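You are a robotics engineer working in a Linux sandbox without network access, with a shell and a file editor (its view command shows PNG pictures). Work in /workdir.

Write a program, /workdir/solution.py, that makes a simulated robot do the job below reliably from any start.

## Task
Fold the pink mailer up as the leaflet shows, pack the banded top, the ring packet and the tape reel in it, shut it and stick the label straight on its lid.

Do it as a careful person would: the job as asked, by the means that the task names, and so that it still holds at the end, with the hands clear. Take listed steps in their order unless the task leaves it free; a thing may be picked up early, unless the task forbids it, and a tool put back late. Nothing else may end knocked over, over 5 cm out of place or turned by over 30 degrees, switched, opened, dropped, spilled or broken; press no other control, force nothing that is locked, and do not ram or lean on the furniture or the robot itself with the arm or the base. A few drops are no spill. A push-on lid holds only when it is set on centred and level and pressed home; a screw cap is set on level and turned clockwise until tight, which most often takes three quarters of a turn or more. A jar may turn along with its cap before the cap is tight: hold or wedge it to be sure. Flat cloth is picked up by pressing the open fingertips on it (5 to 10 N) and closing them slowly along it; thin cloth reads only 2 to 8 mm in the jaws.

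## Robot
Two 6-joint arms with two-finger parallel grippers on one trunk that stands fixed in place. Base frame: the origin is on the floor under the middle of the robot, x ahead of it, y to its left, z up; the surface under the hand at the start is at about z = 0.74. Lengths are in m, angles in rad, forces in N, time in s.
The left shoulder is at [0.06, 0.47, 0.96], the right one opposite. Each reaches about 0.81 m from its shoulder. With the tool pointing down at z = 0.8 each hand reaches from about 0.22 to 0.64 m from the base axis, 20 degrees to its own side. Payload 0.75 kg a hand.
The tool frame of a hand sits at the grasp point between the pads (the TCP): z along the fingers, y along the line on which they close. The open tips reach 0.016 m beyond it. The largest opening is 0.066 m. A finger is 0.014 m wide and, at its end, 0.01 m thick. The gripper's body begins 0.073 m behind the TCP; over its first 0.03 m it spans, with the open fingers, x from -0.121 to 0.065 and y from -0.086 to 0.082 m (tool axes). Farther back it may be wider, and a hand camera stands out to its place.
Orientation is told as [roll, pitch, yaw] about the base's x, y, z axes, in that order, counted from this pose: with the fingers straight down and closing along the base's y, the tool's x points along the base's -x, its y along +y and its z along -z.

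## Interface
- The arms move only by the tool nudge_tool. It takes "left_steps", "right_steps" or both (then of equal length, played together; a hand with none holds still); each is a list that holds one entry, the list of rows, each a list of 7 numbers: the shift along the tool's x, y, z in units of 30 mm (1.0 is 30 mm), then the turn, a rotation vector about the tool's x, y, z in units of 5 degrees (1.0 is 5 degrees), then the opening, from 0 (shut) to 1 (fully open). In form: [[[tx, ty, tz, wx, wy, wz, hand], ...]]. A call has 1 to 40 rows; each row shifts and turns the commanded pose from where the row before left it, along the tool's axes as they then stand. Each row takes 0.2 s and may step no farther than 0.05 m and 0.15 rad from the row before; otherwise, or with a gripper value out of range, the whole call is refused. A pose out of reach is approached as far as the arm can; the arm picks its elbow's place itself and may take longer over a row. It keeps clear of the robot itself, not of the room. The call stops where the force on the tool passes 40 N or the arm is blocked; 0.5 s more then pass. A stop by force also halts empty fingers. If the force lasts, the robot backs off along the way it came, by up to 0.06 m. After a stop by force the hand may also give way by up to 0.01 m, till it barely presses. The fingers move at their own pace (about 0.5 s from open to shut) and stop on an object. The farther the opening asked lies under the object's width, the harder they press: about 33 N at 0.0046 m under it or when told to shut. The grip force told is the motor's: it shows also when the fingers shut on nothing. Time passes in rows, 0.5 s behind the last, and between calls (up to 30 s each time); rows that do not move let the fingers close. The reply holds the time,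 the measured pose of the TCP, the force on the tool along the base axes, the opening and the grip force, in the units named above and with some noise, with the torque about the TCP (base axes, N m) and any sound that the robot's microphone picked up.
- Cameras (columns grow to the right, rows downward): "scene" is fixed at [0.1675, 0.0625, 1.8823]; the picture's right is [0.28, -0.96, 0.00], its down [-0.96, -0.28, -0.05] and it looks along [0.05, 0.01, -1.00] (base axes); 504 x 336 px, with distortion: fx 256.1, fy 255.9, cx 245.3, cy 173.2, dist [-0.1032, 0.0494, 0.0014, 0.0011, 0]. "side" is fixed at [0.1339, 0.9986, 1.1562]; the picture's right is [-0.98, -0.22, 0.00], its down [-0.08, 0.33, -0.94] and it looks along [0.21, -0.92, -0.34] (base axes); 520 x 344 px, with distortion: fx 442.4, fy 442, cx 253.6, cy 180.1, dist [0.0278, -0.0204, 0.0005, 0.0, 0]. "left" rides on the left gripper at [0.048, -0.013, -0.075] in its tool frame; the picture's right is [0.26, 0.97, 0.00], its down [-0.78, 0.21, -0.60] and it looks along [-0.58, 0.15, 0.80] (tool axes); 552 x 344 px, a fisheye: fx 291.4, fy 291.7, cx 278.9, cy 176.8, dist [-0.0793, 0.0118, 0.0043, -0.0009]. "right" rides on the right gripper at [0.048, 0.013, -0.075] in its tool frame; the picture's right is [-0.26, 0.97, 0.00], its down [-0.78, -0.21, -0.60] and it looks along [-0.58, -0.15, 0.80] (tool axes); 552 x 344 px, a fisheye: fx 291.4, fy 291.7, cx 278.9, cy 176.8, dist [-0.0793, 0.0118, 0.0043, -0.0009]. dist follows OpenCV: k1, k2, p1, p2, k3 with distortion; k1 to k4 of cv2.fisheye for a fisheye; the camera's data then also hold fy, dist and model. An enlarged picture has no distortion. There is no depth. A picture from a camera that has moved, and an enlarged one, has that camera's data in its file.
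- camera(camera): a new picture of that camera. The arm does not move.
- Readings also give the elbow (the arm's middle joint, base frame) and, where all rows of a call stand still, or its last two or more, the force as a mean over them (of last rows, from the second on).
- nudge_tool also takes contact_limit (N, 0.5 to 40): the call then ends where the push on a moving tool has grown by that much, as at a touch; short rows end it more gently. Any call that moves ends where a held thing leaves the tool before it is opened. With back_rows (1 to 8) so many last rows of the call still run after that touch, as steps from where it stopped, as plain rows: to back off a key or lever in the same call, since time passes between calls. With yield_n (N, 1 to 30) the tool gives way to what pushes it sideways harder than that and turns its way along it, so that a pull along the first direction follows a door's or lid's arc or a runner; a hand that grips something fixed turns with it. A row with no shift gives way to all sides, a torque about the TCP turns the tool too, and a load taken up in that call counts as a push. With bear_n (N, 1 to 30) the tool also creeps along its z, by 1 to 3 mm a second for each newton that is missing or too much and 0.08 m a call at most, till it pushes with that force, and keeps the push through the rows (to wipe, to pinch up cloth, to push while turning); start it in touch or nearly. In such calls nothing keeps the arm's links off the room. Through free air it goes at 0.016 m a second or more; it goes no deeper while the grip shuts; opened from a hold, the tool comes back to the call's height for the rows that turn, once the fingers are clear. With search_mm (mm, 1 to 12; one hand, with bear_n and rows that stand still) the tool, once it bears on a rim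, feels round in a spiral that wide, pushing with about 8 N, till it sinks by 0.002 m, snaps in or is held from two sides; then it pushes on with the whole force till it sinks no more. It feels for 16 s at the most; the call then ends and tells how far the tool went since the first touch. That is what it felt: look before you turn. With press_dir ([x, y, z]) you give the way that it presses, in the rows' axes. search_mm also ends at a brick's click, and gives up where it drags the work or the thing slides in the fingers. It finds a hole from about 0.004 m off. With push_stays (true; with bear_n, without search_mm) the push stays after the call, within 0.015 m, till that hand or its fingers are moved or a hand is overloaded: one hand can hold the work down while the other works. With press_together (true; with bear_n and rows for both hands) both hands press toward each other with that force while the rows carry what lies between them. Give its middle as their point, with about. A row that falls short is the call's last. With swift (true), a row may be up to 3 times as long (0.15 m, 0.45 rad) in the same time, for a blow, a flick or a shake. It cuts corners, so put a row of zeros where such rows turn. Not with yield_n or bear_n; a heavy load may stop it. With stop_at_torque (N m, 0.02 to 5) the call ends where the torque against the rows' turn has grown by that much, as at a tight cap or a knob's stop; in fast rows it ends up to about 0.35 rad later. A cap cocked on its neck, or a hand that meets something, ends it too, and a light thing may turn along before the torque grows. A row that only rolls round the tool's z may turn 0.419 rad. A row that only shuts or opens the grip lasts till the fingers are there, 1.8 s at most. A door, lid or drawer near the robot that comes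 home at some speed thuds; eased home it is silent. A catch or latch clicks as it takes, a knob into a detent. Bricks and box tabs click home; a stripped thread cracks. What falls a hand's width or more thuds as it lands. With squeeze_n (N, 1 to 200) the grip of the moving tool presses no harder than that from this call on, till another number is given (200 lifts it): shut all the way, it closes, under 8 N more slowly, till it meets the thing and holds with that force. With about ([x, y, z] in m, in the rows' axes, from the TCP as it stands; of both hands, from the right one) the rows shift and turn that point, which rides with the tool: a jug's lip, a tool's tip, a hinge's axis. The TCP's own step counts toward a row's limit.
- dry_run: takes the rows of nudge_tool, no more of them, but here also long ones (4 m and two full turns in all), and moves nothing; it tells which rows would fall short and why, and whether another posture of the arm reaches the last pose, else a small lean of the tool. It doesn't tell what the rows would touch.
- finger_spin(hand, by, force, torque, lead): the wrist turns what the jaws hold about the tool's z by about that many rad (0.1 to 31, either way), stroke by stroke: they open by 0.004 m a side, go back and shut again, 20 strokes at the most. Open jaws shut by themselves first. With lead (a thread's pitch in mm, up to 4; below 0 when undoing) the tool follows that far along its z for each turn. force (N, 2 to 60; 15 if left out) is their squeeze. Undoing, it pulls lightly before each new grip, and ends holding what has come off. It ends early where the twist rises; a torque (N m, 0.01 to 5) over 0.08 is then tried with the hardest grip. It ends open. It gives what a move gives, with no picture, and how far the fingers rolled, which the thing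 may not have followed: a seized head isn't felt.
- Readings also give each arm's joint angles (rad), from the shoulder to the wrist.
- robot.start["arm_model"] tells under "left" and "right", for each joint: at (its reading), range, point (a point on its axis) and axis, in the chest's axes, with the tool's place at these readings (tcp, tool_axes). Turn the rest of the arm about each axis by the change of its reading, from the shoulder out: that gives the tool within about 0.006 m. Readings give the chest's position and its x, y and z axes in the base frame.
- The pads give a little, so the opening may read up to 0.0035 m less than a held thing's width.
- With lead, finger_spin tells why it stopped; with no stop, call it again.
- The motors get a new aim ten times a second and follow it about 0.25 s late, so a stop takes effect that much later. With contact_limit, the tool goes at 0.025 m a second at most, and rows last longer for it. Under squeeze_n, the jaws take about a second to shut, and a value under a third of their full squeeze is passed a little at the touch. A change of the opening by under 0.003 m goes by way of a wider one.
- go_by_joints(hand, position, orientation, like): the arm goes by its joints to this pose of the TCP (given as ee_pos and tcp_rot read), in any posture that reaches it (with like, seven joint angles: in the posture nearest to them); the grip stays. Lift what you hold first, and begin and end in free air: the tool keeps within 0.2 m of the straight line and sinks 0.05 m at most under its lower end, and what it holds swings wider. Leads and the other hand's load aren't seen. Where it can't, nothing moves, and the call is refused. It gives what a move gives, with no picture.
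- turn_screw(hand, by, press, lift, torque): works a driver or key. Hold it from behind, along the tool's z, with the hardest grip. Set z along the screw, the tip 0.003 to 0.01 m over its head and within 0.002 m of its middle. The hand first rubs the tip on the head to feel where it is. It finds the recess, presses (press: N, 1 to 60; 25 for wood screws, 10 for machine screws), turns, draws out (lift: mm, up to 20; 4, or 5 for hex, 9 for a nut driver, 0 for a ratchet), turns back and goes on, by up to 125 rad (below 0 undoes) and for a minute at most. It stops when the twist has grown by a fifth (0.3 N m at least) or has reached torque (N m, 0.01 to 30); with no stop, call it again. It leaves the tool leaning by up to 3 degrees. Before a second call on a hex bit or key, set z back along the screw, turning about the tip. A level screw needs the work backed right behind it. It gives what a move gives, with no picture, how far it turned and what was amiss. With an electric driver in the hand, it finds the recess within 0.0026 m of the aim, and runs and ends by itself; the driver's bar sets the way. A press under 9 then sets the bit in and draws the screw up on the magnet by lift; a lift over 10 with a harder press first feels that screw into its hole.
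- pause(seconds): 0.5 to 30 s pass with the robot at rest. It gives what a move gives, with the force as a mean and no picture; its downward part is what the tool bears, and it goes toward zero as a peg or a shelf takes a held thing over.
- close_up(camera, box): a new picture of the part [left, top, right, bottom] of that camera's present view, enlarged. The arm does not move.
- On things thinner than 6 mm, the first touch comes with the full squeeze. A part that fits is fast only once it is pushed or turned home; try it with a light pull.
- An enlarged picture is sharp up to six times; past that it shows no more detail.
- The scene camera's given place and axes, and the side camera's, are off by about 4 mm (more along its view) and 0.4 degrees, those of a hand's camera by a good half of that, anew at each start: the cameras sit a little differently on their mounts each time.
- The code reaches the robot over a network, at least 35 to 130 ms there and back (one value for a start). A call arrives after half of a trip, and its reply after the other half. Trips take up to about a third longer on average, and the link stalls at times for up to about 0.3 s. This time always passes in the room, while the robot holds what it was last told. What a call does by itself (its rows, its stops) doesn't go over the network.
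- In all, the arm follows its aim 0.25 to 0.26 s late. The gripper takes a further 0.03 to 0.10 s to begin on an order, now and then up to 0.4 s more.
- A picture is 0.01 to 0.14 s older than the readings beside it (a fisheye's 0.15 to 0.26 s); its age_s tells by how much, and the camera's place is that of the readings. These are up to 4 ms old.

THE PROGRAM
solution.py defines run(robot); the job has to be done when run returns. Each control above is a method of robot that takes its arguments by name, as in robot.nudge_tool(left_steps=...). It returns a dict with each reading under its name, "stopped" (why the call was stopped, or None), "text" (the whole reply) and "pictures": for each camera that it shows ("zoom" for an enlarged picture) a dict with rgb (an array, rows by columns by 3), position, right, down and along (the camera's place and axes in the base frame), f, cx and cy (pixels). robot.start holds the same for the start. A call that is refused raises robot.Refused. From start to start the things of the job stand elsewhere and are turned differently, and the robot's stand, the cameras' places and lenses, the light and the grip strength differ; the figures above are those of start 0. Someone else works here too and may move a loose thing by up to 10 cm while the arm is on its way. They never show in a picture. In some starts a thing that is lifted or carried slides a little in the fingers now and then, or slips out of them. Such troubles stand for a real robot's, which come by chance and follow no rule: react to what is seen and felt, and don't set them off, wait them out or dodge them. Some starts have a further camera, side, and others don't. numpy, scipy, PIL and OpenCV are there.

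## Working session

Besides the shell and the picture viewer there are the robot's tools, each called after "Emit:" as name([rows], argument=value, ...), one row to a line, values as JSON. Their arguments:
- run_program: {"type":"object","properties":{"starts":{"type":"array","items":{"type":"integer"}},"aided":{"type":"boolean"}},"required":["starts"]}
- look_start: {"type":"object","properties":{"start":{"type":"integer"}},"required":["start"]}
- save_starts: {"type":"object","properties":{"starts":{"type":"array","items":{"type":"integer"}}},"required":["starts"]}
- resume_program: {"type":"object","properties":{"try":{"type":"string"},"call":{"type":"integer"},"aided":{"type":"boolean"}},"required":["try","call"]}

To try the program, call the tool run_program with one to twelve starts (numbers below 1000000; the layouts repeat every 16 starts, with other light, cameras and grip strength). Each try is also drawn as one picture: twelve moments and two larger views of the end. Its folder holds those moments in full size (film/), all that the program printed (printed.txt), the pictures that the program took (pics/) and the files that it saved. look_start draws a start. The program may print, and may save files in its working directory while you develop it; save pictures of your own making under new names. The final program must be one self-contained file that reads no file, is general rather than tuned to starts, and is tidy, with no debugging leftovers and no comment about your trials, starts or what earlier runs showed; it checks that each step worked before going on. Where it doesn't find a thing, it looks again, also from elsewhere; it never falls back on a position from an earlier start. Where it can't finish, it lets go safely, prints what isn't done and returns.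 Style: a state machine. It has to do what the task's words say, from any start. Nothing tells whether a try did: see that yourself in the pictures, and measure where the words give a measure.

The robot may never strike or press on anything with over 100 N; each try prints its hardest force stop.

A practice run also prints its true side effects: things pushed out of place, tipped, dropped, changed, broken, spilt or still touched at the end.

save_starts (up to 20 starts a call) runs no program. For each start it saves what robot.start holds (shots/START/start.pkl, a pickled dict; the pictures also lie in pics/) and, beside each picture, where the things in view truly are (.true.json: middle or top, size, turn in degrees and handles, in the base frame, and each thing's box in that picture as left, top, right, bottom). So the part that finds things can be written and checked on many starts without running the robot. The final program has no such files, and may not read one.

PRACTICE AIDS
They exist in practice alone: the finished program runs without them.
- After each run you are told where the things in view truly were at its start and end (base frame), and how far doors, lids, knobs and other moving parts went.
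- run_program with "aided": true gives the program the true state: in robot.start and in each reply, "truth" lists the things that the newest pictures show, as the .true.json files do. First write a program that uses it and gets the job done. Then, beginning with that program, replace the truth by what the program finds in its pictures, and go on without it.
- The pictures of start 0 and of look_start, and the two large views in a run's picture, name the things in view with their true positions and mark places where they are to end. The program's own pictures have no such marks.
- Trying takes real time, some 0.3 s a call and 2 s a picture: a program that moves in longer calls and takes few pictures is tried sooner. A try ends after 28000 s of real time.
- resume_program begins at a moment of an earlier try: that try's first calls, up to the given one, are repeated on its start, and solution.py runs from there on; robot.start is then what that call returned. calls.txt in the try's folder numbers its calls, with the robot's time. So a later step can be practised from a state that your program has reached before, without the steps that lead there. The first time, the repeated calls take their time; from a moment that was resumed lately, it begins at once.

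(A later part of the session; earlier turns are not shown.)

```bash
cd /workdir; for s in 72 73 74 76 77 79 81 83; do echo "## $s"; grep -E "tuck_in" runs/102_start$s/trace.txt | head -14 | sed -e 's/LBE[0-9]* //;s/LFE[0-9]* //;s/RBE[0-9]* //;s/RFE[0-9]* //;s/LO90 //;s/RO90 //;s/[LR]I[0-9]* //g;s/[LR]T[0-9]* //g;s/tuck_in<shut//' | tail -9 | cut -c1-200; done
```

```text
## 72
414 t908 : L(45,73,224) e(0,1,-2) F(-10,-7,-2) w66 R(55,63,32) e(0,0,1) F(-4,9,-6) w0 | B84 F84 RW92 Tk53 | box(-3,-3,1) y-0.2 t0 
415 t909 : L(46,72,224) e(1,0,-2) F(8,6,-2) w66 R(55,63,32) e(0,0,1) F(-5,9,-7) w0 | B84 F84 RW92 Tk53 | box(-3,-3,1) y-0.2 t0 
416 t910 : L(46,71,228) e(1,0,2) F(12,11,1) w66 R(55,63,33) e(0,0,3) F(-5,7,-6) w0 | B84 F84 RW92 Tk53 | box(-3,-3,1) y-0.2 t0 
417 t910 : L(44,72,225) e(-1,0,-1) F(7,5,2) w66 R(55,63,33) e(0,0,3) F(-4,7,-5) w0 | B84 F84 RW92 Tk53 | box(-3,-3,1) y-0.2 t0 
418 t914 : L(44,3,148) e(-1,4,9) F(7,5,1) w49 R(55,63,34) e(0,0,3) F(-3,7,-4) w0 | B87 LW93 Lid15 RW92 Tk111 | box(-2,-11,1) y-4.2 t0 
419 t917 : L(45,-10,101) e(0,2,2) F(-2,1,2) w48 R(54,63,35) e(-1,0,4) F(-3,6,-5) w0 | B91 LW92 Lid9 RW92 Tk138 | box(-2,-32,2) y-0.2 t0 
420 t922 : L(46,-18,108) e(1,14,18) F(-1,1,26) w66 R(55,63,35) e(0,0,4) F(-3,3,-4) w0 | B91 LW92 Lid-14 RW92 Tk113 | box(-5,-41,1) y-3.2 t0 
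421 t925 : L(-118,-34,169) e(2,2,-1) F(6,7,-4) w66 R(54,62,36) e(-1,-1,5) F(-2,5,-4) w0 | B91 LW92 Lid-5 RW92 Tk107 | box(-151,-87,65) y2.8 t17 
422 t928 : L(-119,-35,169) e(1,1,-1) F(5,7,-4) w66 R(156,73,102) e(1,0,1) F(-3,9,-6) w0 | B91 LW92 Lid-5 RW92 Tk107 | box(-152,-88,64) y2.8 t17 
## 73
421 t924 >: R(54,63,31) e(-1,0,0) F(-4,7,-6) w0 | B85 F91 RW91 Tk54 | box(0,-9,1) y-0.1 t0 
422 t926 : L(47,69,226) e(2,0,1) F(-8,-6,-1) w66 R(54,63,31) e(-1,0,0) F(-4,6,-6) w0 | B85 F91 RW91 Tk54 | box(0,-9,1) y-0.1 t0 
423 t927 : L(45,68,227) e(0,-1,2) F(11,9,2) w66 R(54,63,31) e(-1,0,0) F(-4,7,-6) w0 | B85 F91 RW91 Tk54 | box(0,-9,1) y-0.1 t0 
424 t928 : L(46,67,228) e(1,-1,3) F(-5,-4,-1) w66 R(54,63,32) e(-1,0,1) F(-3,6,-5) w0 | B85 F91 RW91 Tk54 | box(0,-9,1) y-0.1 t0 
425 t928 : L(45,68,224) e(0,0,-1) F(-8,-7,-2) w66 R(54,63,32) e(-1,0,1) F(-3,6,-4) w0 | B85 F91 RW91 Tk54 | box(0,-9,1) y-0.1 t0 
426 t933 : L(46,2,146) e(1,3,7) F(8,6,1) w49 R(54,63,32) e(-1,0,1) F(-2,7,-4) w0 | B91 LW91 Lid15 RW91 Tk108 | box(1,-9,1) y-0.1 t0 
427 t936 : L(48,-13,101) e(3,-1,2) F(2,0,8) w50 R(54,63,33) e(-1,0,2) F(-3,6,-5) w0 | B91 F90 Lid49 RW91 Tk118 | box(1,-11,1) y-0.1 t0 
428 t941 : L(41,-25,88) e(-4,7,-3) F(1,3,14) w65 R(54,63,34) e(-1,0,3) F(-3,3,-4) w0 | B91 F85 Lid92 RW91 Tk88 | box(-2,-18,1) y-2.1 t0 
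429 t944 : L(-119,-36,171) e(1,0,1) F(4,6,-2) w66 R(53,63,34) e(-2,0,3) F(-2,3,-4) w0 | B91 Lid92 RW91 Tk88 | box(-2,-18,1) y-2.1 t0 
## 74
411 t853 : R(55,63,31) e(0,0,0) F(-6,11,-7) w0 | B84 F91 RW89 | box(-2,2,1) y0.6 t0 
412 t855 >: R(55,63,30) e(0,0,0) F(-5,11,-6) w0 | B84 F91 RW89 Tk53 | box(-2,2,1) y0.6 t0 
413 t857 : L(45,73,225) e(0,1,-1) F(-9,-7,-1) w66 R(55,63,31) e(0,0,1) F(-4,9,-6) w0 | B84 F91 RW89 Tk53 | box(-2,2,1) y0.6 t0 
414 t857 : L(44,72,225) e(-1,0,-1) F(11,10,1) w66 R(55,63,31) e(0,0,1) F(-5,9,-6) w0 | B84 F91 RW89 Tk53 | box(-2,2,1) y0.6 t0 
415 t862 : L(45,2,145) e(0,2,6) F(8,6,1) w49 R(55,63,32) e(0,0,1) F(-4,7,-5) w0 | B91 LW91 Lid13 RW89 Tk109 | box(0,-1,1) y-0.4 t0 
416 t864 : L(48,-9,106) e(3,3,7) F(-1,1,9) w49 R(55,63,33) e(0,0,2) F(-4,6,-4) w0 | B91 F91 Lid40 RW88 Tk122 | box(-1,0,1) y-0.4 t0 
417 t865 : L(48,-4,116) e(3,4,19) F(2,2,3) w49 R(54,63,33) e(-1,0,2) F(1,-2,1) w0 | B91 F91 Lid31 RW88 Tk121 | box(0,2,1) y0.6 t0 
418 t867 : L(46,-10,96) e(1,-2,-1) F(1,1,9) w49 R(55,63,31) e(0,0,0) F(-4,9,-5) w0 | B91 F91 Lid53 RW89 Tk122 | box(-1,2,1) y0.6 t0 
419 t872 : L(40,-26,87) e(-5,6,-4) F(-2,1,19) w64 R(55,63,31) e(0,0,0) F(-5,8,-4) w0 | B91 F89 Lid92 RW89 Tk88 | box(-6,-6,1) y-0.4 t0 
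## 76
469 t977 : R(53,65,33) e(-2,2,2) F(-6,10,-6) w0 | B85 F90 RW91 | box(-3,1,1) y-0.1 t0 
470 t979 >: R(54,64,32) e(-1,1,1) F(-6,9,-7) w0 | B85 F90 RW91 Tk54 | box(-3,1,1) y-0.1 t0 
471 t981 : L(46,71,228) e(1,0,3) F(-9,-8,-2) w66 R(54,64,32) e(-1,1,1) F(-5,9,-7) w0 | B85 F90 RW91 Tk54 | box(-3,1,1) y-0.1 t0 
472 t982 : L(46,72,227) e(1,1,1) F(-7,-6,-2) w66 R(54,63,32) e(-1,1,1) F(-5,8,-6) w0 | B85 F90 RW91 Tk54 | box(-3,1,1) y-0.1 t0 
473 t982 : L(45,71,224) e(0,0,-2) F(10,8,2) w66 R(54,64,33) e(-1,1,2) F(-4,8,-6) w0 | B85 F90 RW91 Tk54 | box(-3,1,1) y-0.1 t0 
474 t983 : L(44,70,225) e(-1,-1,-1) F(9,8,0) w66 R(54,64,33) e(-1,1,2) F(-5,8,-5) w0 | B85 F90 RW91 Tk54 | box(-3,1,1) y-0.1 t0 
475 t987 : L(47,3,146) e(2,3,7) F(9,7,2) w49 R(54,64,34) e(-1,2,3) F(-3,5,-4) w0 | B91 LW91 Lid12 RW91 Tk112 | box(-2,-3,1) y-1.1 t0 
476 t990 : L(47,-2,108) e(2,10,8) F(2,3,8) w50 R(54,64,34) e(-1,2,4) F(-3,4,-4) w0 | B91 F90 Lid29 RW91 Tk131 | box(-2,-3,1) y-1.1 t0 
477 t992 : L(48,-1,103) e(3,8,6) F(1,2,8) w49 R(54,64,34) e(-1,2,4) F(-2,4,-4) w0 | B91 F90 Lid25 RW91 Tk137 | box(-2,-6,1) y-1.1 t0 
## 77
399 t859 : L(46,71,228) e(1,1,2) F(8,8,2) w66 R(54,64,34) e(-1,1,3) F(-5,7,-4) w0 | B85 F91 RW86 Tk54 | box(-2,1,1) y0.1 t0 
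400 t860 : L(46,69,226) e(1,0,0) F(12,10,2) w66 R(54,64,34) e(-1,1,3) F(-4,7,-5) w0 | B85 F91 RW86 Tk54 | box(-2,1,1) y0.1 t0 
401 t864 : L(47,2,146) e(2,2,7) F(6,7,2) w49 R(54,64,34) e(-1,1,4) F(-4,6,-5) w0 | B91 LW93 Lid12 RW86 Tk113 | box(2,-4,1) y-1.9 t0 
402 t867 : L(46,-4,108) e(1,8,9) F(1,2,9) w50 R(55,63,34) e(0,1,4) F(-3,6,-4) w0 | B91 F91 Lid28 RW88 Tk131 | box(2,-4,1) y-1.9 t0 
403 t868 : L(46,-2,117) e(1,7,20) F(4,2,4) w49 R(55,63,34) e(0,1,4) F(0,0,-1) w0 | B91 LW93 Lid18 RW86 Tk132 | box(2,-7,1) y-2.9 t0 
404 t870 : L(46,-3,101) e(1,5,4) F(1,2,9) w49 R(55,63,34) e(0,1,4) F(-1,1,-2) w0 | B91 F91 Lid29 RW88 Tk136 | box(2,-7,1) y-1.9 t0 
405 t875 : L(42,-18,102) e(-3,14,12) F(0,3,26) w66 R(54,62,34) e(-1,0,4) F(0,0,-1) w0 | B91 LW93 Lid5 RW86 Tk128 | box(-3,-29,1) y-5.9 t0 
406 t878 : L(-121,-36,166) e(-1,0,-4) F(5,7,-4) w66 R(53,63,36) e(-2,0,6) F(-1,0,-1) w0 | B91 LW93 Lid5 RW86 Tk124 | box(-105,-55,50) y10.1 t29 
407 t880 : L(-123,-38,165) e(-3,-2,-5) F(4,7,-4) w66 R(155,72,98) e(0,-1,-2) F(-5,9,-5) w0 | B91 LW93 Lid5 RW86 Tk123 | box(-99,-56,50) y12.1 t32 
## 79
544 t1143 : R(54,72,31) e(-1,1,1) F(-7,10,-6) w0 | B84 F91 RW93 | box(1,1,1) y0.4 t0 
545 t1144 : R(54,72,32) e(-1,1,2) F(-5,8,-7) w0 | B84 F91 RW93 | box(1,1,1) y0.4 t0 
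546 t1145 : R(54,64,32) e(-1,1,1) F(-6,11,-7) w0 | B84 F91 RW93 | box(1,1,1) y0.4 t0 
547 t1147 >: R(54,63,32) e(-1,1,1) F(-6,9,-7) w0 | B84 F91 RW93 Tk53 | box(1,1,1) y-0.6 t0 
548 t1149 : L(44,77,226) e(-1,1,-1) F(-8,-7,-1) w66 R(54,63,32) e(-1,1,1) F(-5,8,-6) w0 | B84 F91 RW93 Tk53 | box(1,1,1) y-0.6 t0 
549 t1153 : L(45,3,148) e(0,4,9) F(8,7,2) w50 R(55,64,32) e(0,1,1) F(-4,6,-6) w0 | B91 LW97 Lid14 RW93 Tk106 | box(1,0,1) y-0.6 t0 
550 t1155 : L(48,-11,105) e(3,1,6) F(1,0,7) w50 R(54,64,33) e(-1,1,3) F(-5,6,-4) w0 | B91 F91 Lid47 RW93 Tk114 | box(1,2,1) y0.4 t0 
551 t1157 : L(50,-8,118) e(5,1,21) F(4,4,2) w49 R(54,64,33) e(-1,1,3) F(2,-3,0) w0 | B91 F91 Lid37 RW93 Tk113 | box(2,3,1) y0.4 t0 
552 t1159 : L(48,-12,97) e(3,-4,1) F(2,-1,9) w50 R(54,64,33) e(-1,1,3) F(-5,7,-4) w0 | B91 F91 Lid56 RW93 Tk114 | box(1,3,1) y0.4 t0 
## 81
443 t973 : R(53,64,33) e(-2,1,2) F(-7,11,-7) w0 | B85 F91 RW91 | box(5,-1,1) y-0.9 t0 
444 t975 >: R(53,64,33) e(-2,1,2) F(-5,10,-6) w0 | B85 F91 RW91 Tk54 | box(5,-1,1) y-0.9 t0 
445 t977 : L(46,71,222) e(1,1,-2) F(-9,-7,0) w66 R(53,64,33) e(-2,1,2) F(-4,9,-6) w0 | B85 F91 RW91 Tk54 | box(5,-1,1) y-0.9 t0 
446 t978 : L(46,72,225) e(1,1,0) F(2,2,-4) w66 R(54,64,33) e(-1,1,2) F(-4,8,-5) w0 | B85 F91 RW91 Tk54 | box(5,-1,1) y-0.9 t0 
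447 t978 : L(45,70,226) e(0,0,1) F(12,9,0) w66 R(53,64,34) e(-2,1,3) F(-4,8,-6) w0 | B85 F91 RW91 Tk54 | box(5,-1,1) y-0.9 t0 
448 t983 : L(46,1,146) e(1,2,7) F(8,6,1) w49 R(53,64,34) e(-2,1,4) F(-3,6,-5) w0 | B91 LW87 Lid14 RW91 Tk107 | box(7,-4,1) y-0.9 t0 
449 t985 : L(47,-8,108) e(2,4,9) F(2,1,8) w49 R(53,64,34) e(-2,1,4) F(-3,5,-4) w0 | B91 F91 Lid37 RW91 Tk122 | box(7,-3,1) y0.1 t0 
450 t986 : L(48,-3,119) e(3,5,22) F(3,2,3) w49 R(53,64,35) e(-2,1,5) F(2,-4,1) w0 | B91 F91 Lid28 RW91 Tk122 | box(7,-3,1) y0.1 t0 
451 t988 : L(47,-10,98) e(2,-2,1) F(-1,0,9) w49 R(54,64,35) e(-1,1,4) F(-4,7,-3) w0 | B91 F91 Lid50 RW91 Tk122 | box(7,-3,1) y0.1 t0 
## 83
414 t882 : L(46,2,146) e(1,3,7) F(9,7,1) w49 R(54,63,32) e(-1,0,2) F(-4,7,-5) w0 | B91 LW89 Lid14 RW91 Tk110 | box(3,-7,1) y0.4 t0 
415 t884 : L(48,-8,107) e(3,4,7) F(2,2,9) w49 R(54,63,32) e(-1,0,1) F(-3,5,-4) w0 | B91 F91 Lid41 RW91 Tk122 | box(3,-7,1) y0.4 t0 
416 t886 : L(48,-4,116) e(3,4,19) F(2,1,0) w49 R(54,63,33) e(-1,0,2) F(2,-2,1) w0 | B91 F91 Lid33 RW91 Tk121 | box(3,-6,1) y0.4 t0 
417 t888 : L(48,-7,104) e(3,1,7) F(2,1,10) w50 R(54,63,33) e(-1,0,2) F(-3,4,-3) w0 | B91 F91 Lid44 RW91 Tk123 | box(3,-6,1) y0.4 t0 
434 t914 >: R(157,73,106) e(-305,97,-185) F(4,-7,2) w14 | B91 Lid21 RW91 Tk71 | box(1,-6,1) y-0.5 t0 
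435 t916 : R(54,69,30) e(-1,-2,-1) F(5,-7,3) w0 | B91 F91 Lid21 RW91 | box(1,-6,1) y-0.5 t0 
436 t917 : R(54,72,31) e(-1,1,0) F(3,-6,2) w0 | B91 F91 Lid21 RW91 | box(1,-6,1) y-0.5 t0 
437 t918 : R(55,70,30) e(0,-1,-1) F(-7,9,-7) w0 | B91 F91 Lid21 RW91 | box(1,-6,1) y-0.5 t0 
438 t919 : R(54,62,31) e(-1,0,0) F(-6,8,-7) w0 | B91 F91 Lid21 RW91 | box(1,-6,1) y-0.5 t0 
```

```bash
cd /workdir; cat src/b_move.py
```

```text
# ---------------------------------------------------------------- moving and looking

# Postures, as joint angles to stay near.
PLAIN = vec(1, 0.5, 1.5, 0, 1, 0)
CAMERA_AHEAD = vec(1, 0.5, 1.5, 0, 1, -2.5)
SIDE_ON = vec(0.5, 0.8, 1.6, -1.6, -0.9, 1.5)


def tool(azimuth, tilt, spin=0):
    """Tool axes in the mailer's frame, for a right hand. The hand leans by `tilt` degrees toward `azimuth`
    (0 is right, -90 the front); with no spin the fingers close level and the camera is underneath."""
    return rot_z(np.radians(azimuth)) @ rot_y(np.radians(tilt)) @ np.diag([1.0, -1, -1]) @ rot_z(np.radians(spin))


def pad_tool(facing, out, side=0, camera=-90):
    """Tool axes with the fingers closing along the azimuth `facing`. The hand leans that way by `out` degrees, and by
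    `side` degrees toward its camera, which stands `camera` degrees round from there."""
    return rot_z(np.radians(facing)) @ rot_y(np.radians(out)) @ tool(camera, side)


def pad_corner(R, grip, outward):
    """From the middle of the hand: the lower corner of the outer finger's pad, with the height of the lowest point."""
    y = R[:, 1] * np.sign(R[:, 1] @ outward)
    corner = 33 * grip * y - 7 * R[:, 0] * np.sign(R[2, 0].round(6))
    return corner + EZ * min(0, 10 * y[2])


def finger_shape(fingers):
    """Points on the edges of the fingers named by 1 and -1 (mm, in the tool's axes, from the inner edge of the end)."""
    z = np.arange(0, 90, 2.0)
    wide, thick = np.minimum(28, 7 + z * 0.32), np.clip(0.45 * z, 10, 26)
    return np.concatenate([np.c_[sx * x, sy * y, -z] for sx in (1, -1) for sy in fingers
                           for x, y in ((wide, 0 * z), (7 + 0 * z, thick), ((wide + 7) / 2, thick / 2))])


def against(R, folds, panels, uv, finger=0, grip=0.0, face=-1):
    """Where the hand is when a finger (0 for both, shut) touches, over `uv`, the outer face of some panels that lie
    in one plane. With face=1 it is the inner face."""
    axes, shift = panel_frames(folds)[panels[0]]
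    points = finger_shape([finger] if finger else [1, -1]) @ R.T @ axes + vec(*uv, 0)
    outlines = [np.array(PANELS[name][3], np.float32) for name in panels]
    over = [any(cv2.pointPolygonTest(o, (u, v), False) >= 0 for o in outlines) for u, v, _ in points]
    height = CARD * (face > 0) - face * (face * points[over, 2]).min()
    return axes @ vec(*uv, height) + shift - R[:, 1] * 33 * grip * finger


class Way:
    """A waypoint of the fingertips in the base frame. What is left out stays as it was."""

    def __init__(self, p=None, R=None, grip=None, force=None, speed=0.08, rows=1):
        self.p, self.R, self.grip, self.force, self.speed, self.rows = p, R, grip, force, speed, rows


class Body:
    """Both arms and the cameras."""

    def __init__(self, robot):
        self.robot = robot
        self.arms = {h: Arm(h, robot.start) for h in HANDS}
        self.scene = View(robot.start["pictures"]["scene"])
        self.scene.camera, self.scene_error = "scene", np.zeros(6)
        self.clicks = 0

    def call(self, name, **arguments):
        try:
            reply = getattr(self.robot, name)(**arguments)
        except self.robot.Refused as refusal:
            raise Refusal(str(refusal))
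        self.clicks += len(re.findall(r"heard:.*click", reply["text"]))
        if "left_joint angles" in reply:
            for arm in self.arms.values():
                arm.read(reply)
        return reply

    def halted(self):
        for arm in self.arms.values():
            arm.halted()

    def by_joints(self, hand, p, R, like):
        """Go through free air by the joints. This also ties the commanded pose to a known one."""
        arm = self.arms[hand]
        q = arm.reach(p, R, like)
        command = q - arm.offset - arm.trail(q, 0)
        tcp, axes = arm.chain(command, arm.TO_TCP)[:2]
        reply = self.call("go_by_joints", hand=hand, position=tcp.tolist(), like=np.insert(command, 2, 0).tolist(),
                          orientation=Rotation.from_matrix(axes @ DOWN).as_euler("xyz").tolist())
        if reply["stopped"]:
            self.halted()
            raise Trouble(reply["stopped"])
        arm.command, arm.aim, arm.force, arm.bias, arm.travel = command, arm.q, np.zeros(3), np.zeros(6), np.zeros(6)
        arm.lean = np.clip((q - arm.q) / (arm.trail(q, 0) - arm.trail(q, 1)), -1, 1)

    def jump(self, hand, p, R, like=PLAIN):
        """Go through free air; where there is no direct way, by way of a pose above the goal."""
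        self.arms[hand].reach(p, R, like)
        try:
            self.by_joints(hand, p, R, like)
        except Refusal:
            with suppress(Refusal):
                self.by_joints(hand, vec(0.33, -0.36 * SIGN[hand], 1.05), DOWN, PLAIN)
            with suppress(Refusal):
                self.by_joints(hand, vec(p[0], p[1], max(p[2], 1.0)), R, like)
            self.by_joints(hand, p, R, like)

    def leg(self, arm, state, way):
        """A function giving (p, R, grip, force) part of the way to a waypoint, and how many rows it needs."""
        q, grip0, force0 = state
        p0, R0 = arm.pose(q)
        p1, R1 = p0 if way.p is None else way.p, R0 if way.R is None else way.R
        grip1, force1 = grip0 if way.grip is None else way.grip, force0 if way.force is None else way.force
        twist = turn_of(R0.T @ R1)
        rows = max(way.rows, np.linalg.norm(p1 - p0) / (0.2 * way.speed), np.linalg.norm(twist) / 0.09,
                   np.linalg.norm(force1 - force0) / 4)
        notches = max(1, int(abs(grip1 - grip0) / 0.065))
        return (lambda t: (p0 + (p1 - p0) * t, R0 @ turn(twist * t),
                           grip1 + (grip0 - grip1) * np.floor((1 - t) * notches + 0.49) / notches,
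                           force0 + (force1 - force0) * t)), int(np.ceil(rows - 1e-6))

    def plan(self, ways):
        """Joint angles, grips and forces, row by row, for lists of waypoints that the hands pass together."""
        state = {h: (self.arms[h].aim, self.arms[h].grip, self.arms[h].force) for h in ways}
        steps = {h: [] for h in ways}
        for i in range(max(map(len, ways.values()))):
            legs = {h: self.leg(self.arms[h], state[h], w[i] if i < len(w) else Way()) for h, w in ways.items()}
            n = max(rows for _, rows in legs.values())
            for rows in (n, 2 * n, 4 * n):
                paths = {h: self.joint_path(self.arms[h], state[h][0], part, rows) for h, (part, _) in legs.items()}
                if all(paths.values()):
                    break
            else:
                raise Trouble("a hand cannot follow its path")
            for h, path in paths.items():
                steps[h] += path
                state[h] = path[-1]
        return steps

    @staticmethod
    def joint_path(arm, q, part, rows):
        path = []
        for t in np.arange(1, rows + 1) / rows:
            p, R, grip, force = part(t)
            before, q = q, arm.solve(p, R, q)
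            if q is None or np.abs(q - before).max() > 0.2:
                return None
            path.append((q, grip, force))
        return path

    def move(self, ways, free=False, holding=False, **options):
        """Pass the waypoints. `free` says that the hands end touching nothing, `holding` that they carry a thing."""
        steps = self.plan(ways)
        for h in steps:
            self.arms[h].travel = np.zeros(6)
            if free:
                self.arms[h].bias = np.zeros(6)
        first, stops, length = 0, 0, max(map(len, steps.values()))
        while first < length:
            rows = {h + "_steps": [[self.arms[h].row_to(*s) for s in steps[h][first:first + 40]]] for h in steps}
            try:
                stopped = self.call("nudge_tool", **rows, **options)["stopped"]
            except Refusal as refusal:
                stopped = str(refusal)
            if not stopped:
                first += 40
                continue
            still = {arm: (arm.aim, arm.force, arm.lean, arm.bias) for h, arm in self.arms.items() if h not in ways}
            self.halted()
            # Card that only leant on a finger counts as a held thing too: go on, and let the other hand press again.
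            row, stops = re.search(r"in row (\d+)", stopped), stops + 1
            require(row and "held thing left" in stopped and not holding and stops < 10, stopped)
            first += max(0, int(row.group(1)) - 1)
            for arm, state in still.items():
                arm.aim, arm.force, arm.lean, arm.bias = state
                steps[arm.hand] = [(arm.aim, arm.grip, arm.force)] * length
            for h, path in steps.items():
                q, grip, force = path[first]
                path[first:first] = [(part, grip, force) for part in np.linspace(self.arms[h].aim, q, 4)[1:3]]
            length += 2
        for h in ways if free else ():
            self.arms[h].learn()

    def error(self, hand):
        """How far the fingertips are from where they were sent."""
        arm = self.arms[hand]
        return arm.pose()[0] - arm.pose(arm.aim)[0]

    def settle(self, *hands, within=1.5 * MM):
        """Work off what friction has left of the last move. Only for hands that touch nothing."""
        for _ in range(3):
            off = [h for h in hands if np.linalg.norm(self.error(h)) > within]
            if not off:
                return
            rows = {}
            for h in off:
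                arm = self.arms[h]
                goal, miss = arm.aim, arm.q - arm.aim
                sliding = (miss * arm.lean < 0) & (np.abs(arm.lean) > 0.9)
                arm.bias += 0.5 * miss * sliding
                arm.aim = goal + miss * (np.abs(miss) > 0.0008)
                rows[h + "_steps"] = [[arm.row_to(goal, arm.grip, arm.force)]]
            self.call("nudge_tool", **rows)

    def picture(self, camera, box=None):
        if box is None:
            view = View(self.call("camera", camera=camera)["pictures"][camera])
        else:
            view = View(self.call("close_up", camera=camera, box=[int(round(x)) for x in box])["pictures"]["zoom"])
        view.camera = camera
        view.reading = self.arms[camera].reading if camera in self.arms else None
        self.correct(view)
        view.hide([hull for hand, arm in self.arms.items() if hand != camera for hull in arm.hulls()])
        return view

    def correct(self, view):
        """Put the camera of a view where it truly was."""
        R, t = view.told
        if view.camera in self.arms:
            arm = self.arms[view.camera]
            view.R, view.t = hand_camera(arm, view, arm.offset, arm.mount)
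        elif view.camera == "scene":
            view.R, view.t = turn(self.scene_error[:3]) @ R, t + self.scene_error[3:]

    def from_above(self, points, margin=0.02):
        """An enlarged scene picture that holds these points."""
        q = self.scene.project(points)
        pad = margin * self.scene.data["f"] / np.linalg.norm(np.mean(points, 0) - self.scene.t)
        h, w = self.scene.light.shape
        low, high = np.maximum(q.min(0) - pad, 0), np.minimum(q.max(0) + pad, [w, h])
        return self.picture("scene", [*low, *high])


def hand_camera(arm, view, offset, mount):
    p0, R0 = arm.pose(view.reading)
    p1, R1 = arm.pose(view.reading + offset)
    return R1 @ turn(mount[:3]) @ R0.T @ view.told[0], p1 + R1 @ (R0.T @ (view.told[1] - p0) + mount[3:])


def find_blank(view):
    """The place of the flat blank, by laying its shape over the pink of a picture in all turns."""
    cell = 0.004
    xs, ys = np.arange(-0.1, 0.85, cell), np.arange(-0.6, 0.6, cell)
    q = view.project(np.stack(np.meshgrid(xs, ys, [TABLE + CARD * MM], indexing="ij"), -1)[:, :, 0])
    score = (view.sample(view.evidence, q) * view.inside(q)).astype(np.float32)
    half = np.array([p for line in BLANK_HALF for p in line])
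    shape = np.r_[half, half[::-1] * [-1, 1]]
    best = (-np.inf,)
    for yaw in np.radians(np.arange(-70, 71, 2)):
        pattern = np.zeros((161, 161), np.float32)
        corners = np.c_[shape, np.zeros(len(shape))] @ rot_z(yaw - np.pi / 2).T * MM / cell + 80
        cv2.fillPoly(pattern, [np.round(corners[:, 1::-1]).astype(np.int32)], 1)
        fit = cv2.filter2D(score, -1, pattern, borderType=cv2.BORDER_CONSTANT) / pattern.sum()
        i, j = np.unravel_index(fit.argmax(), fit.shape)
        best = max(best, (fit[i, j], xs[i], ys[j], yaw))
    return fit_blank(view, Place(*best[1:])) if best[0] > 0.5 else None


def fit_blank(view, place, reaches=(10, 5, 3)):
    P, N = blank_outline()
    for reach in reaches:
        seen, edge, normal = view.match_outline(place.at(P), N @ place.R.T, reach)
        if seen.sum() < 60:
            return None
        fit = least_squares(lambda x: ((view.project(Place(*x).at(P[seen])) - edge) * normal).sum(1), place.x,
                            loss="cauchy", f_scale=reach / 8, x_scale=0.01)
        place = Place(*fit.x)
    return place


def locate_camera(view, place):
    """Move a view's camera to where the flat blank says it is; gives the weight matrix of that pose, or None."""
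    P, N = blank_outline()
    P, N = place.at(P), N @ place.R.T
    for reach in (36, 24, 14, 8, 5, 4):
        seen, edge, normal = view.match_outline(P, N, reach)
        if seen.sum() < 40:
            return None

        def misfit(x):
            q = view.project(P[seen], turn(x[:3]) @ view.R, view.t + x[3:])
            return np.r_[((q - edge) * normal).sum(1), x[:3] * 3, x[3:] * 30]

        fit = least_squares(misfit, np.zeros(6), loss="soft_l1" if reach > 10 else "cauchy", f_scale=reach / 10,
                            x_scale=0.01)
        view.R, view.t = turn(fit.x[:3]) @ view.R, view.t + fit.x[3:]
    if (np.abs(fit.fun[:-6]) < 0.5).sum() < max(90, 0.75 * seen.sum()):
        return None
    spread = np.linalg.inv(fit.jac.T @ fit.jac) * 0.36 + np.diag([0.001 ** 2] * 3 + [0.0003 ** 2] * 3)
    return np.linalg.cholesky(np.linalg.inv(spread)).T


def calibrate_arms(body, place, views):
    """Fit the joints' offsets, the cameras' mounts and the blank's place to located hand pictures."""
    def misfit(x):
        true, out = Place(*(place.x + x[24:])), []
        spin = true.R @ place.R.T
        for view, weight in views:
            own = x[:12] if view.camera == "left" else x[12:24]
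            R, t = hand_camera(body.arms[view.camera], view, own[:6], own[6:])
            out += list(weight @ np.r_[turn_of(spin @ view.R @ R.T), true.at(place.local(view.t)) - t])
        return np.r_[out, x / np.r_[np.tile([0.015, 0.006, 0.008, 0.04, 0.04, 0.04] + [0.003] * 6, 2), [0.01] * 3]]

    while True:
        require(all(sum(view.camera == hand for view, _ in views) > 2 for hand in HANDS), "the hands' cameras did not see the blank")
        fit = least_squares(misfit, np.zeros(27), loss="soft_l1", x_scale=0.01)
        errors = np.sqrt(np.mean(fit.fun[:-27].reshape(-1, 6) ** 2, 1))
        if errors.max() < 2.5:
            break
        views.pop(errors.argmax())
    for arm, own in zip(body.arms.values(), (fit.x[:12], fit.x[12:24])):
        arm.aim = arm.aim + own[:6] - arm.offset
        arm.offset, arm.mount = own[:6], own[6:]
    return Place(*(place.x + fit.x[24:]))


def calibrate_scene(body, place, view):
    """Fit the scene camera's pose to a picture of the blank at a known place."""
    P, N = blank_outline()
    P, N = place.at(P), N @ place.R.T
    for reach in (14, 6, 3):
        seen, edge, normal = view.match_outline(P, N, reach)

        def misfit(x):
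            q = view.project(P[seen], turn(x[:3]) @ view.told[0], view.told[1] + x[3:])
            return np.r_[((q - edge) * normal).sum(1), x / 0.005]

        body.scene_error = least_squares(misfit, body.scene_error, loss="soft_l1", f_scale=0.5, x_scale=0.01).x
        body.correct(view)
    body.correct(body.scene)


def body_clearance(p, R, points):
    """How far (mm) some points are from the gripper's rail, camera and bracket."""
    local = (points - p) @ R / MM
    return min(np.linalg.norm(np.maximum(0, np.maximum(low - local, local - high)), axis=1).min()
               for low, high in Arm.PARTS[:3])


BASE_EDGE = np.array([(x, y, 0.833) for x in (0.10, 0.12, 0.14, 0.16, 0.18) for y in np.arange(-0.7, 0.7, 0.02)])
```

```bash
cd /workdir; sed -n 1,330p src/a_base.py
```

```text
"""Fold a roll-end mailer, pack three goods in it, shut it and label it."""
import re
from collections import Counter
from contextlib import suppress

import cv2
import numpy as np
from scipy.ndimage import map_coordinates
from scipy.optimize import least_squares
from scipy.spatial.transform import Rotation

MM = 0.001
TABLE = 0.74
HANDS = ("left", "right")
SIGN = {"left": -1, "right": 1}
EX, EY, EZ = np.eye(3)
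DOWN = np.diag([-1.0, 1.0, -1.0])


class Trouble(Exception):
    """A step that could not be done."""


class Refusal(Trouble):
    """A move that the robot refused or cannot make."""


def require(condition, complaint):
    if not condition:
        raise Trouble(complaint)


def other(hand):
    return "left" if hand == "right" else "right"


def vec(*x):
    return np.array(x, float)


def unit(v):
    v = np.asarray(v, float)
    return v / (np.linalg.norm(v, axis=-1, keepdims=True) + 1e-12)


def turn(v):
    return Rotation.from_rotvec(v).as_matrix()


def turn_of(R):
    return Rotation.from_matrix(R).as_rotvec()


def rot_y(a):
    c, s = np.cos(a), np.sin(a)
    return np.array([[c, 0, s], [0, 1, 0], [-s, 0, c]])


def rot_z(a):
    c, s = np.cos(a), np.sin(a)
    return np.array([[c, -s, 0], [s, c, 0], [0, 0, 1]])


def wrap(a, period=2 * np.pi):
    return (a + period / 2) % period - period / 2


def ramp(x, zero, one):
    return np.clip((x - zero) / (one - zero), 0, 1)


def corners(low, high, z):
    return np.array([(x, y, z) for x in (low[0], high[0]) for y in (low[1], high[1])], float)


def cuboid(low, high):
    return np.r_[corners(low, high, low[2]), corners(low, high, high[2])]


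def sind(a):
    return np.sin(np.radians(a))


def cosd(a):
    return np.cos(np.radians(a))


# ---------------------------------------------------------------- arms

class Arm:
    """Kinematics of one arm, with its joints' offsets, sag and friction. Poses are those of the fingertips."""

    UPPER = vec(0.05955, 0, 0.3)
    FOREARM, TO_TCP, TO_TIP = 0.3, 0.1997, 0.2157
    LOW = vec(-3.05, -1.81, 0.04, -3.05, -1.83, -3.05)
    HIGH = vec(3.05, 1.22, 3.10, 3.05, 2.19, 3.05)
    STIFFNESS = vec(80, 265, 340, 30, 90, 30)
    PLAY = vec(2.5, 0, 0, 3, 3.5, 3.3) * 1e-3
    # The gripper's rail, camera and bracket, then its fingers and the wrist, as boxes in the tool's axes (mm).
    PARTS = np.array([((-30, -86, -117), (30, 86, -89)), ((35, -30, -115), (66, 30, -88)),
                      ((-121, -25, -160), (-35, 25, -113)), ((-20, -55, -90), (20, 55, -10)),
                      ((-45, -45, -260), (45, 45, -113))])

    def __init__(self, hand, start):
        self.hand, self.side = hand, SIGN[hand]
        self.shoulder = np.array(start["chest position"]) + vec(0.06, -0.47 * self.side, 0)
        self.mirror = vec(self.side, 1, 1, self.side, 1, self.side)
        self.offset = np.zeros(6)
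        self.mount = np.zeros(6)
        self.lag = np.array([[0, 3.7, 3.3, 12, 7, 0], [0, 0.7, -0.2, 12, 7, 0]]) * 1e-3
        self.lag_samples = np.ones((2, 6))
        self.bias = np.zeros(6)
        self.lean = np.zeros(6)
        self.travel = np.zeros(6)
        self.force = np.zeros(3)
        self.grip = 1.0
        self.read(start)
        self.aim = self.q.copy()
        self.command = self.q.copy()

    def read(self, reply):
        self.reading = np.delete(reply[self.hand + "_joint angles"], 2)
        self.width = reply[self.hand + "_width"]
        self.load = np.array(reply[self.hand + "_force"])

    @property
    def q(self):
        return self.reading + self.offset

    def chain(self, q, length=TO_TIP):
        q = q * self.mirror
        R0 = rot_z(q[0])
        R1 = R0 @ rot_y(q[1])
        elbow = self.shoulder + R1 @ self.UPPER
        R2 = R1 @ rot_y(q[2])
        wrist = elbow + R2[:, 2] * self.FOREARM
        R3 = R2 @ rot_z(q[3])
        R = R3 @ rot_y(q[4]) @ rot_z(q[5])
        points = np.array([self.shoulder, self.shoulder, elbow, wrist, wrist, wrist])
        axes = np.array([EZ, R0[:, 1], R0[:, 1], R2[:, 2], R3[:, 1], R[:, 2]]) * self.mirror[:, None]
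        return wrist + R[:, 2] * length, R, points, axes

    def pose(self, q=None):
        return self.chain(self.q if q is None else q)[:2]

    def solve(self, p, R, near):
        """Joint angles for a pose, in the posture nearest to `near`; None if there are none."""
        w = p - R[:, 2] * self.TO_TIP - self.shoulder
        upper, d = np.linalg.norm(self.UPPER), np.linalg.norm(w)
        if not 0.1 < d < upper + self.FOREARM - 1e-4:
            return None
        crook = np.arctan2(self.UPPER[0], self.UPPER[2])
        bend = np.arccos((d * d - upper ** 2 - self.FOREARM ** 2) / (2 * upper * self.FOREARM))
        lift = np.arctan2(self.FOREARM * np.sin(bend), upper + self.FOREARM * np.cos(bend))
        q0, q1, q2 = np.arctan2(w[1], w[0]), np.arctan2(np.hypot(w[0], w[1]), w[2]) - lift - crook, bend + crook
        W = (rot_z(q0) @ rot_y(q1 + q2)).T @ R
        q3, q4, q5 = np.arctan2(W[1, 2], W[0, 2]), np.arccos(np.clip(W[2, 2], -1, 1)), np.arctan2(W[2, 1], -W[2, 0])
        both = [vec(q0, q1, q2, q3, q4, q5) * self.mirror,
                vec(q0, q1, q2, wrap(q3 + np.pi), -q4, wrap(q5 + np.pi)) * self.mirror]
        q = min(both, key=lambda x: np.abs(x - near).sum())
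        return q if (q > self.LOW).all() and (q < self.HIGH).all() else None

    def reach(self, p, R, near):
        q = self.solve(p, R, near)
        if q is None:
            raise Refusal("the %s hand cannot reach a pose it needs" % self.hand)
        return q

    def hulls(self):
        """Sets of points, each of which encloses a part of the arm."""
        p, R, joints, _ = self.chain(self.q)
        thick = cuboid([-0.04] * 3, [0.04] * 3)
        return [p + cuboid(*part) * MM @ R.T for part in self.PARTS] + [np.r_[joints[2] + thick, joints[3] + thick]]

    def weight(self, q):
        """The torques that gravity puts on the joints."""
        p, R, points, axes = self.chain(q)
        masses = ((0.8, (points[1] + points[2]) / 2, 1), (0.7, (points[2] + 2 * points[3]) / 3, 2),
                  (0.3, points[3], 3), (0.9, p - 0.126 * R[:, 2] - 0.01 * R[:, 0], 5))
        torque = np.zeros(6)
        for mass, centre, last in masses:
            torque[:last + 1] += (np.cross(centre - points, -9.81 * mass * EZ) * axes).sum(1)[:last + 1]
        return torque

    def trail(self, q, lean):
        """How far the joints rest from their command, having last moved in the directions `lean`."""
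        return self.weight(q) * (self.lag[0] * (1 - lean) + self.lag[1] * (1 + lean)) / 2 - self.PLAY * lean

    def learn(self):
        """Refine the shoulder's and the elbow's friction from a move that has just ended in free air."""
        for j in (1, 2):
            if abs(self.travel[j]) > 0.015:
                k = int(self.travel[j] > 0)
                self.lag_samples[k, j] += 1
                seen = (self.reading[j] - self.command[j]) / self.weight(self.q)[j]
                self.lag[k, j] += (seen - self.lag[k, j]) / min(self.lag_samples[k, j], 8)

    def halted(self):
        """After a stop the arm is left where it stands, pushing on nothing."""
        self.command, self.aim = self.reading - self.trail(self.q, 0), self.q
        self.force, self.lean, self.bias = np.zeros(3), np.zeros(6), np.zeros(6)

    def row_to(self, q, grip, force):
        """The row that brings the joints to q and pushes with `force`, with sag and friction allowed for."""
        step = q - self.aim
        self.lean = np.clip(self.lean + step / 0.002, -1, 1)
        self.travel = np.where(self.travel * step < 0, 0, self.travel) + step
        p, _, points, axes = self.chain(q)
        push = (np.cross(p - points, force) * axes).sum(1) / self.STIFFNESS
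        command = q - self.offset - self.trail(q, self.lean) - self.bias + push
        p0, R0 = self.chain(self.command, self.TO_TCP)[:2]
        p1, R1 = self.chain(command, self.TO_TCP)[:2]
        self.aim, self.command, self.grip, self.force = q, command, grip, force
        return [*(R0.T @ (p1 - p0) / 0.03), *(np.degrees(turn_of(R0.T @ R1)) / 5), float(grip)]


# ---------------------------------------------------------------- pictures

class View:
    """A picture with the place of its camera."""

    def __init__(self, picture):
        self.data = {k: v for k, v in picture.items() if k != "rgb"}
        self.rgb = picture["rgb"]
        u, _, vt = np.linalg.svd(np.array([picture["right"], picture["down"], picture["along"]]).T)
        self.R, self.t = u @ vt, np.array(picture["position"])
        self.told = self.R, self.t
        smooth = cv2.GaussianBlur(self.rgb.astype(np.float32), (0, 0), 0.7)
        self.light = smooth.mean(2)
        self.pink = (smooth[..., 0] - smooth[..., 1]) / (self.light + 20)
        self.dark = 0.47 * np.percentile(self.light, 88)
        bright = self.light > self.dark
        excess = self.pink - np.percentile(self.pink[self.light > 1.6 * self.dark], 20)
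        pink = excess > np.interp(self.light / self.dark, [0.9, 1.2, 1.7], [0.25, 0.16, 0.085])
        self.evidence = np.where(pink, 1.0, -1.0 * bright).astype(np.float32)
        self.blocked = np.zeros_like(self.evidence)

    def project(self, P, R=None, t=None):
        X = (np.asarray(P) - (self.t if t is None else t)) @ (self.R if R is None else R)
        d, k = self.data, self.data.get("dist")
        if d.get("model") == "fisheye":
            r = np.hypot(X[..., 0], X[..., 1]) + 1e-12
            a = np.minimum(np.arctan2(r, X[..., 2]), 1.4)
            s = a * (1 + k[0] * a ** 2 + k[1] * a ** 4 + k[2] * a ** 6 + k[3] * a ** 8) / r
            x, y = X[..., 0] * s, X[..., 1] * s
        else:
            z = np.maximum(X[..., 2], 1e-3)
            x, y = X[..., 0] / z, X[..., 1] / z
            if d.get("model") == "radial":
                r2 = x * x + y * y
                s = 1 + k[0] * r2 + k[1] * r2 ** 2 + k[4] * r2 ** 3
                x, y = (x * s + 2 * k[2] * x * y + k[3] * (r2 + 2 * x * x),
                        y * s + k[2] * (r2 + 2 * y * y) + 2 * k[3] * x * y)
        return np.stack([d["f"] * x + d["cx"], d.get("fy", d["f"]) * y + d["cy"]], -1)

    def hide(self, hulls):
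        """Disregard what is not pink within the outlines of these sets of points."""
        mask = np.zeros(self.light.shape, np.uint8)
        for points in hulls:
            cv2.fillConvexPoly(mask, cv2.convexHull(np.clip(self.project(points), -9000, 9000).astype(np.int32)), 1)
        hidden = (mask > 0) & (self.evidence < 1)
        self.evidence[hidden], self.blocked = 0, hidden.astype(np.float32)

    def inside(self, q, margin=2):
        h, w = self.light.shape
        return (q[..., 0] > margin) & (q[..., 0] < w - 1 - margin) & (q[..., 1] > margin) & (q[..., 1] < h - 1 - margin)

    @staticmethod
    def sample(image, q):
        return map_coordinates(image, [q[..., 1], q[..., 0]], order=1, mode="nearest")

    def pink_edges(self, q, normal, reach):
        """For each pixel q: how far along its normal the pink ends, and whether it does."""
        s, k = np.arange(-reach - 2.5, reach + 2.51, 0.5), 5
        xy = q[:, None] + normal[:, None] * s[None, :, None]
        pink, light = self.sample(self.pink, xy), self.sample(self.light, xy)
        ends = np.maximum(*(self.sample(self.evidence, xy + gap * normal[:, None]) for gap in (2, 5))) < 0.5
        beyond = (light > 0.9 * self.dark) & (self.sample(self.blocked, xy) < 0.5) & ends
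        drop = (pink[:, :-2 * k] - pink[:, 2 * k:]) * beyond[:, 2 * k:] * (light[:, :-2 * k] > 0.75 * self.dark)
        first, rows = np.argmax(drop - 0.0005 * np.abs(s[k:-k]), 1), np.arange(len(q))
        step = (pink * (light + 20))[rows[:, None], first[:, None] + np.arange(2 * k + 1)]
        share = np.clip((step - step[:, -1:]) / (step[:, :1] - step[:, -1:] + 1e-6), 0, 1).sum(1)
        return s[first] + 0.5 * (share - 0.5), self.inside(xy).all(1) & (drop[rows, first] > 0.075)

    def match_outline(self, P, N, reach):
        """Which points P of a flat outline with normals N show as an edge, with the edge's pixels and normals."""
        q = self.project(P)
        along = self.project(P + np.cross(N, EZ) * MM) - q
        normal = unit(np.stack([along[:, 1], -along[:, 0]], 1))
        normal *= np.sign((normal * (self.project(P + N * MM) - q)).sum(1))[:, None]
        shift, seen = self.pink_edges(q, normal, reach)
        seen &= (P - self.t) @ self.R[:, 2] > 0.03
        return seen, (q + normal * shift[:, None])[seen], normal[seen]


# ---------------------------------------------------------------- the flat blank
# The mailer's frame: u to its right, v to its back, w up, in mm from the middle of the floor's underside.

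CARD = 2.7
BLANK_HALF = [
    [(0, -110.6), (5.6, -112.2), (9.5, -115.8), (11, -121.3), (80, -121.3)],
    [(81, -119.4), (99.2, -118.1), (124, -103.8), (124, -55.8), (120, -51.5)],
    [(125, -50.4), (156.3, -50.4)], [(157, -46.3), (232.8, -43), (232.8, -11)],
    [(232.8, 11), (232.8, 43), (157, 46.3)], [(156.3, 50.4), (125, 50.4)],
    [(120, 52), (124, 56.5), (124, 104), (99.4, 118.5), (82, 119.6)],
    [(76, 125), (82, 125.7), (93, 129.3), (103.4, 134.7), (113.8, 142), (125, 152.4), (135.2, 164.2), (135.2, 187),
     (73, 210)],
    [(67, 219), (67, 262), (65.3, 269.8), (60.5, 277), (53.5, 281.6), (45.5, 283.3), (0, 283.3)]]


def blank_outline(step=4):
    P, N = [], []
    for line in BLANK_HALF:
        for a, b in zip(np.array(line), np.array(line[1:])):
            n, d = max(1, int(np.linalg.norm(b - a) / step)), unit(b - a)
            for t in (np.arange(n) + 0.5) / n:
                u, v = a + (b - a) * t
                P += [(u, v, CARD), (-u, v, CARD)]
                N += [(d[1], -d[0], 0), (-d[1], -d[0], 0)]
    return np.array(P), np.array(N)


class Place:
    """Where the mailer stands: the middle of its floor, and its turn from square to the robot."""

    def __init__(self, x, y, yaw):
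        self.x = vec(x, y, yaw)
        self.origin, self.R = vec(x, y, TABLE), rot_z(yaw - np.pi / 2)

    def at(self, P):
```

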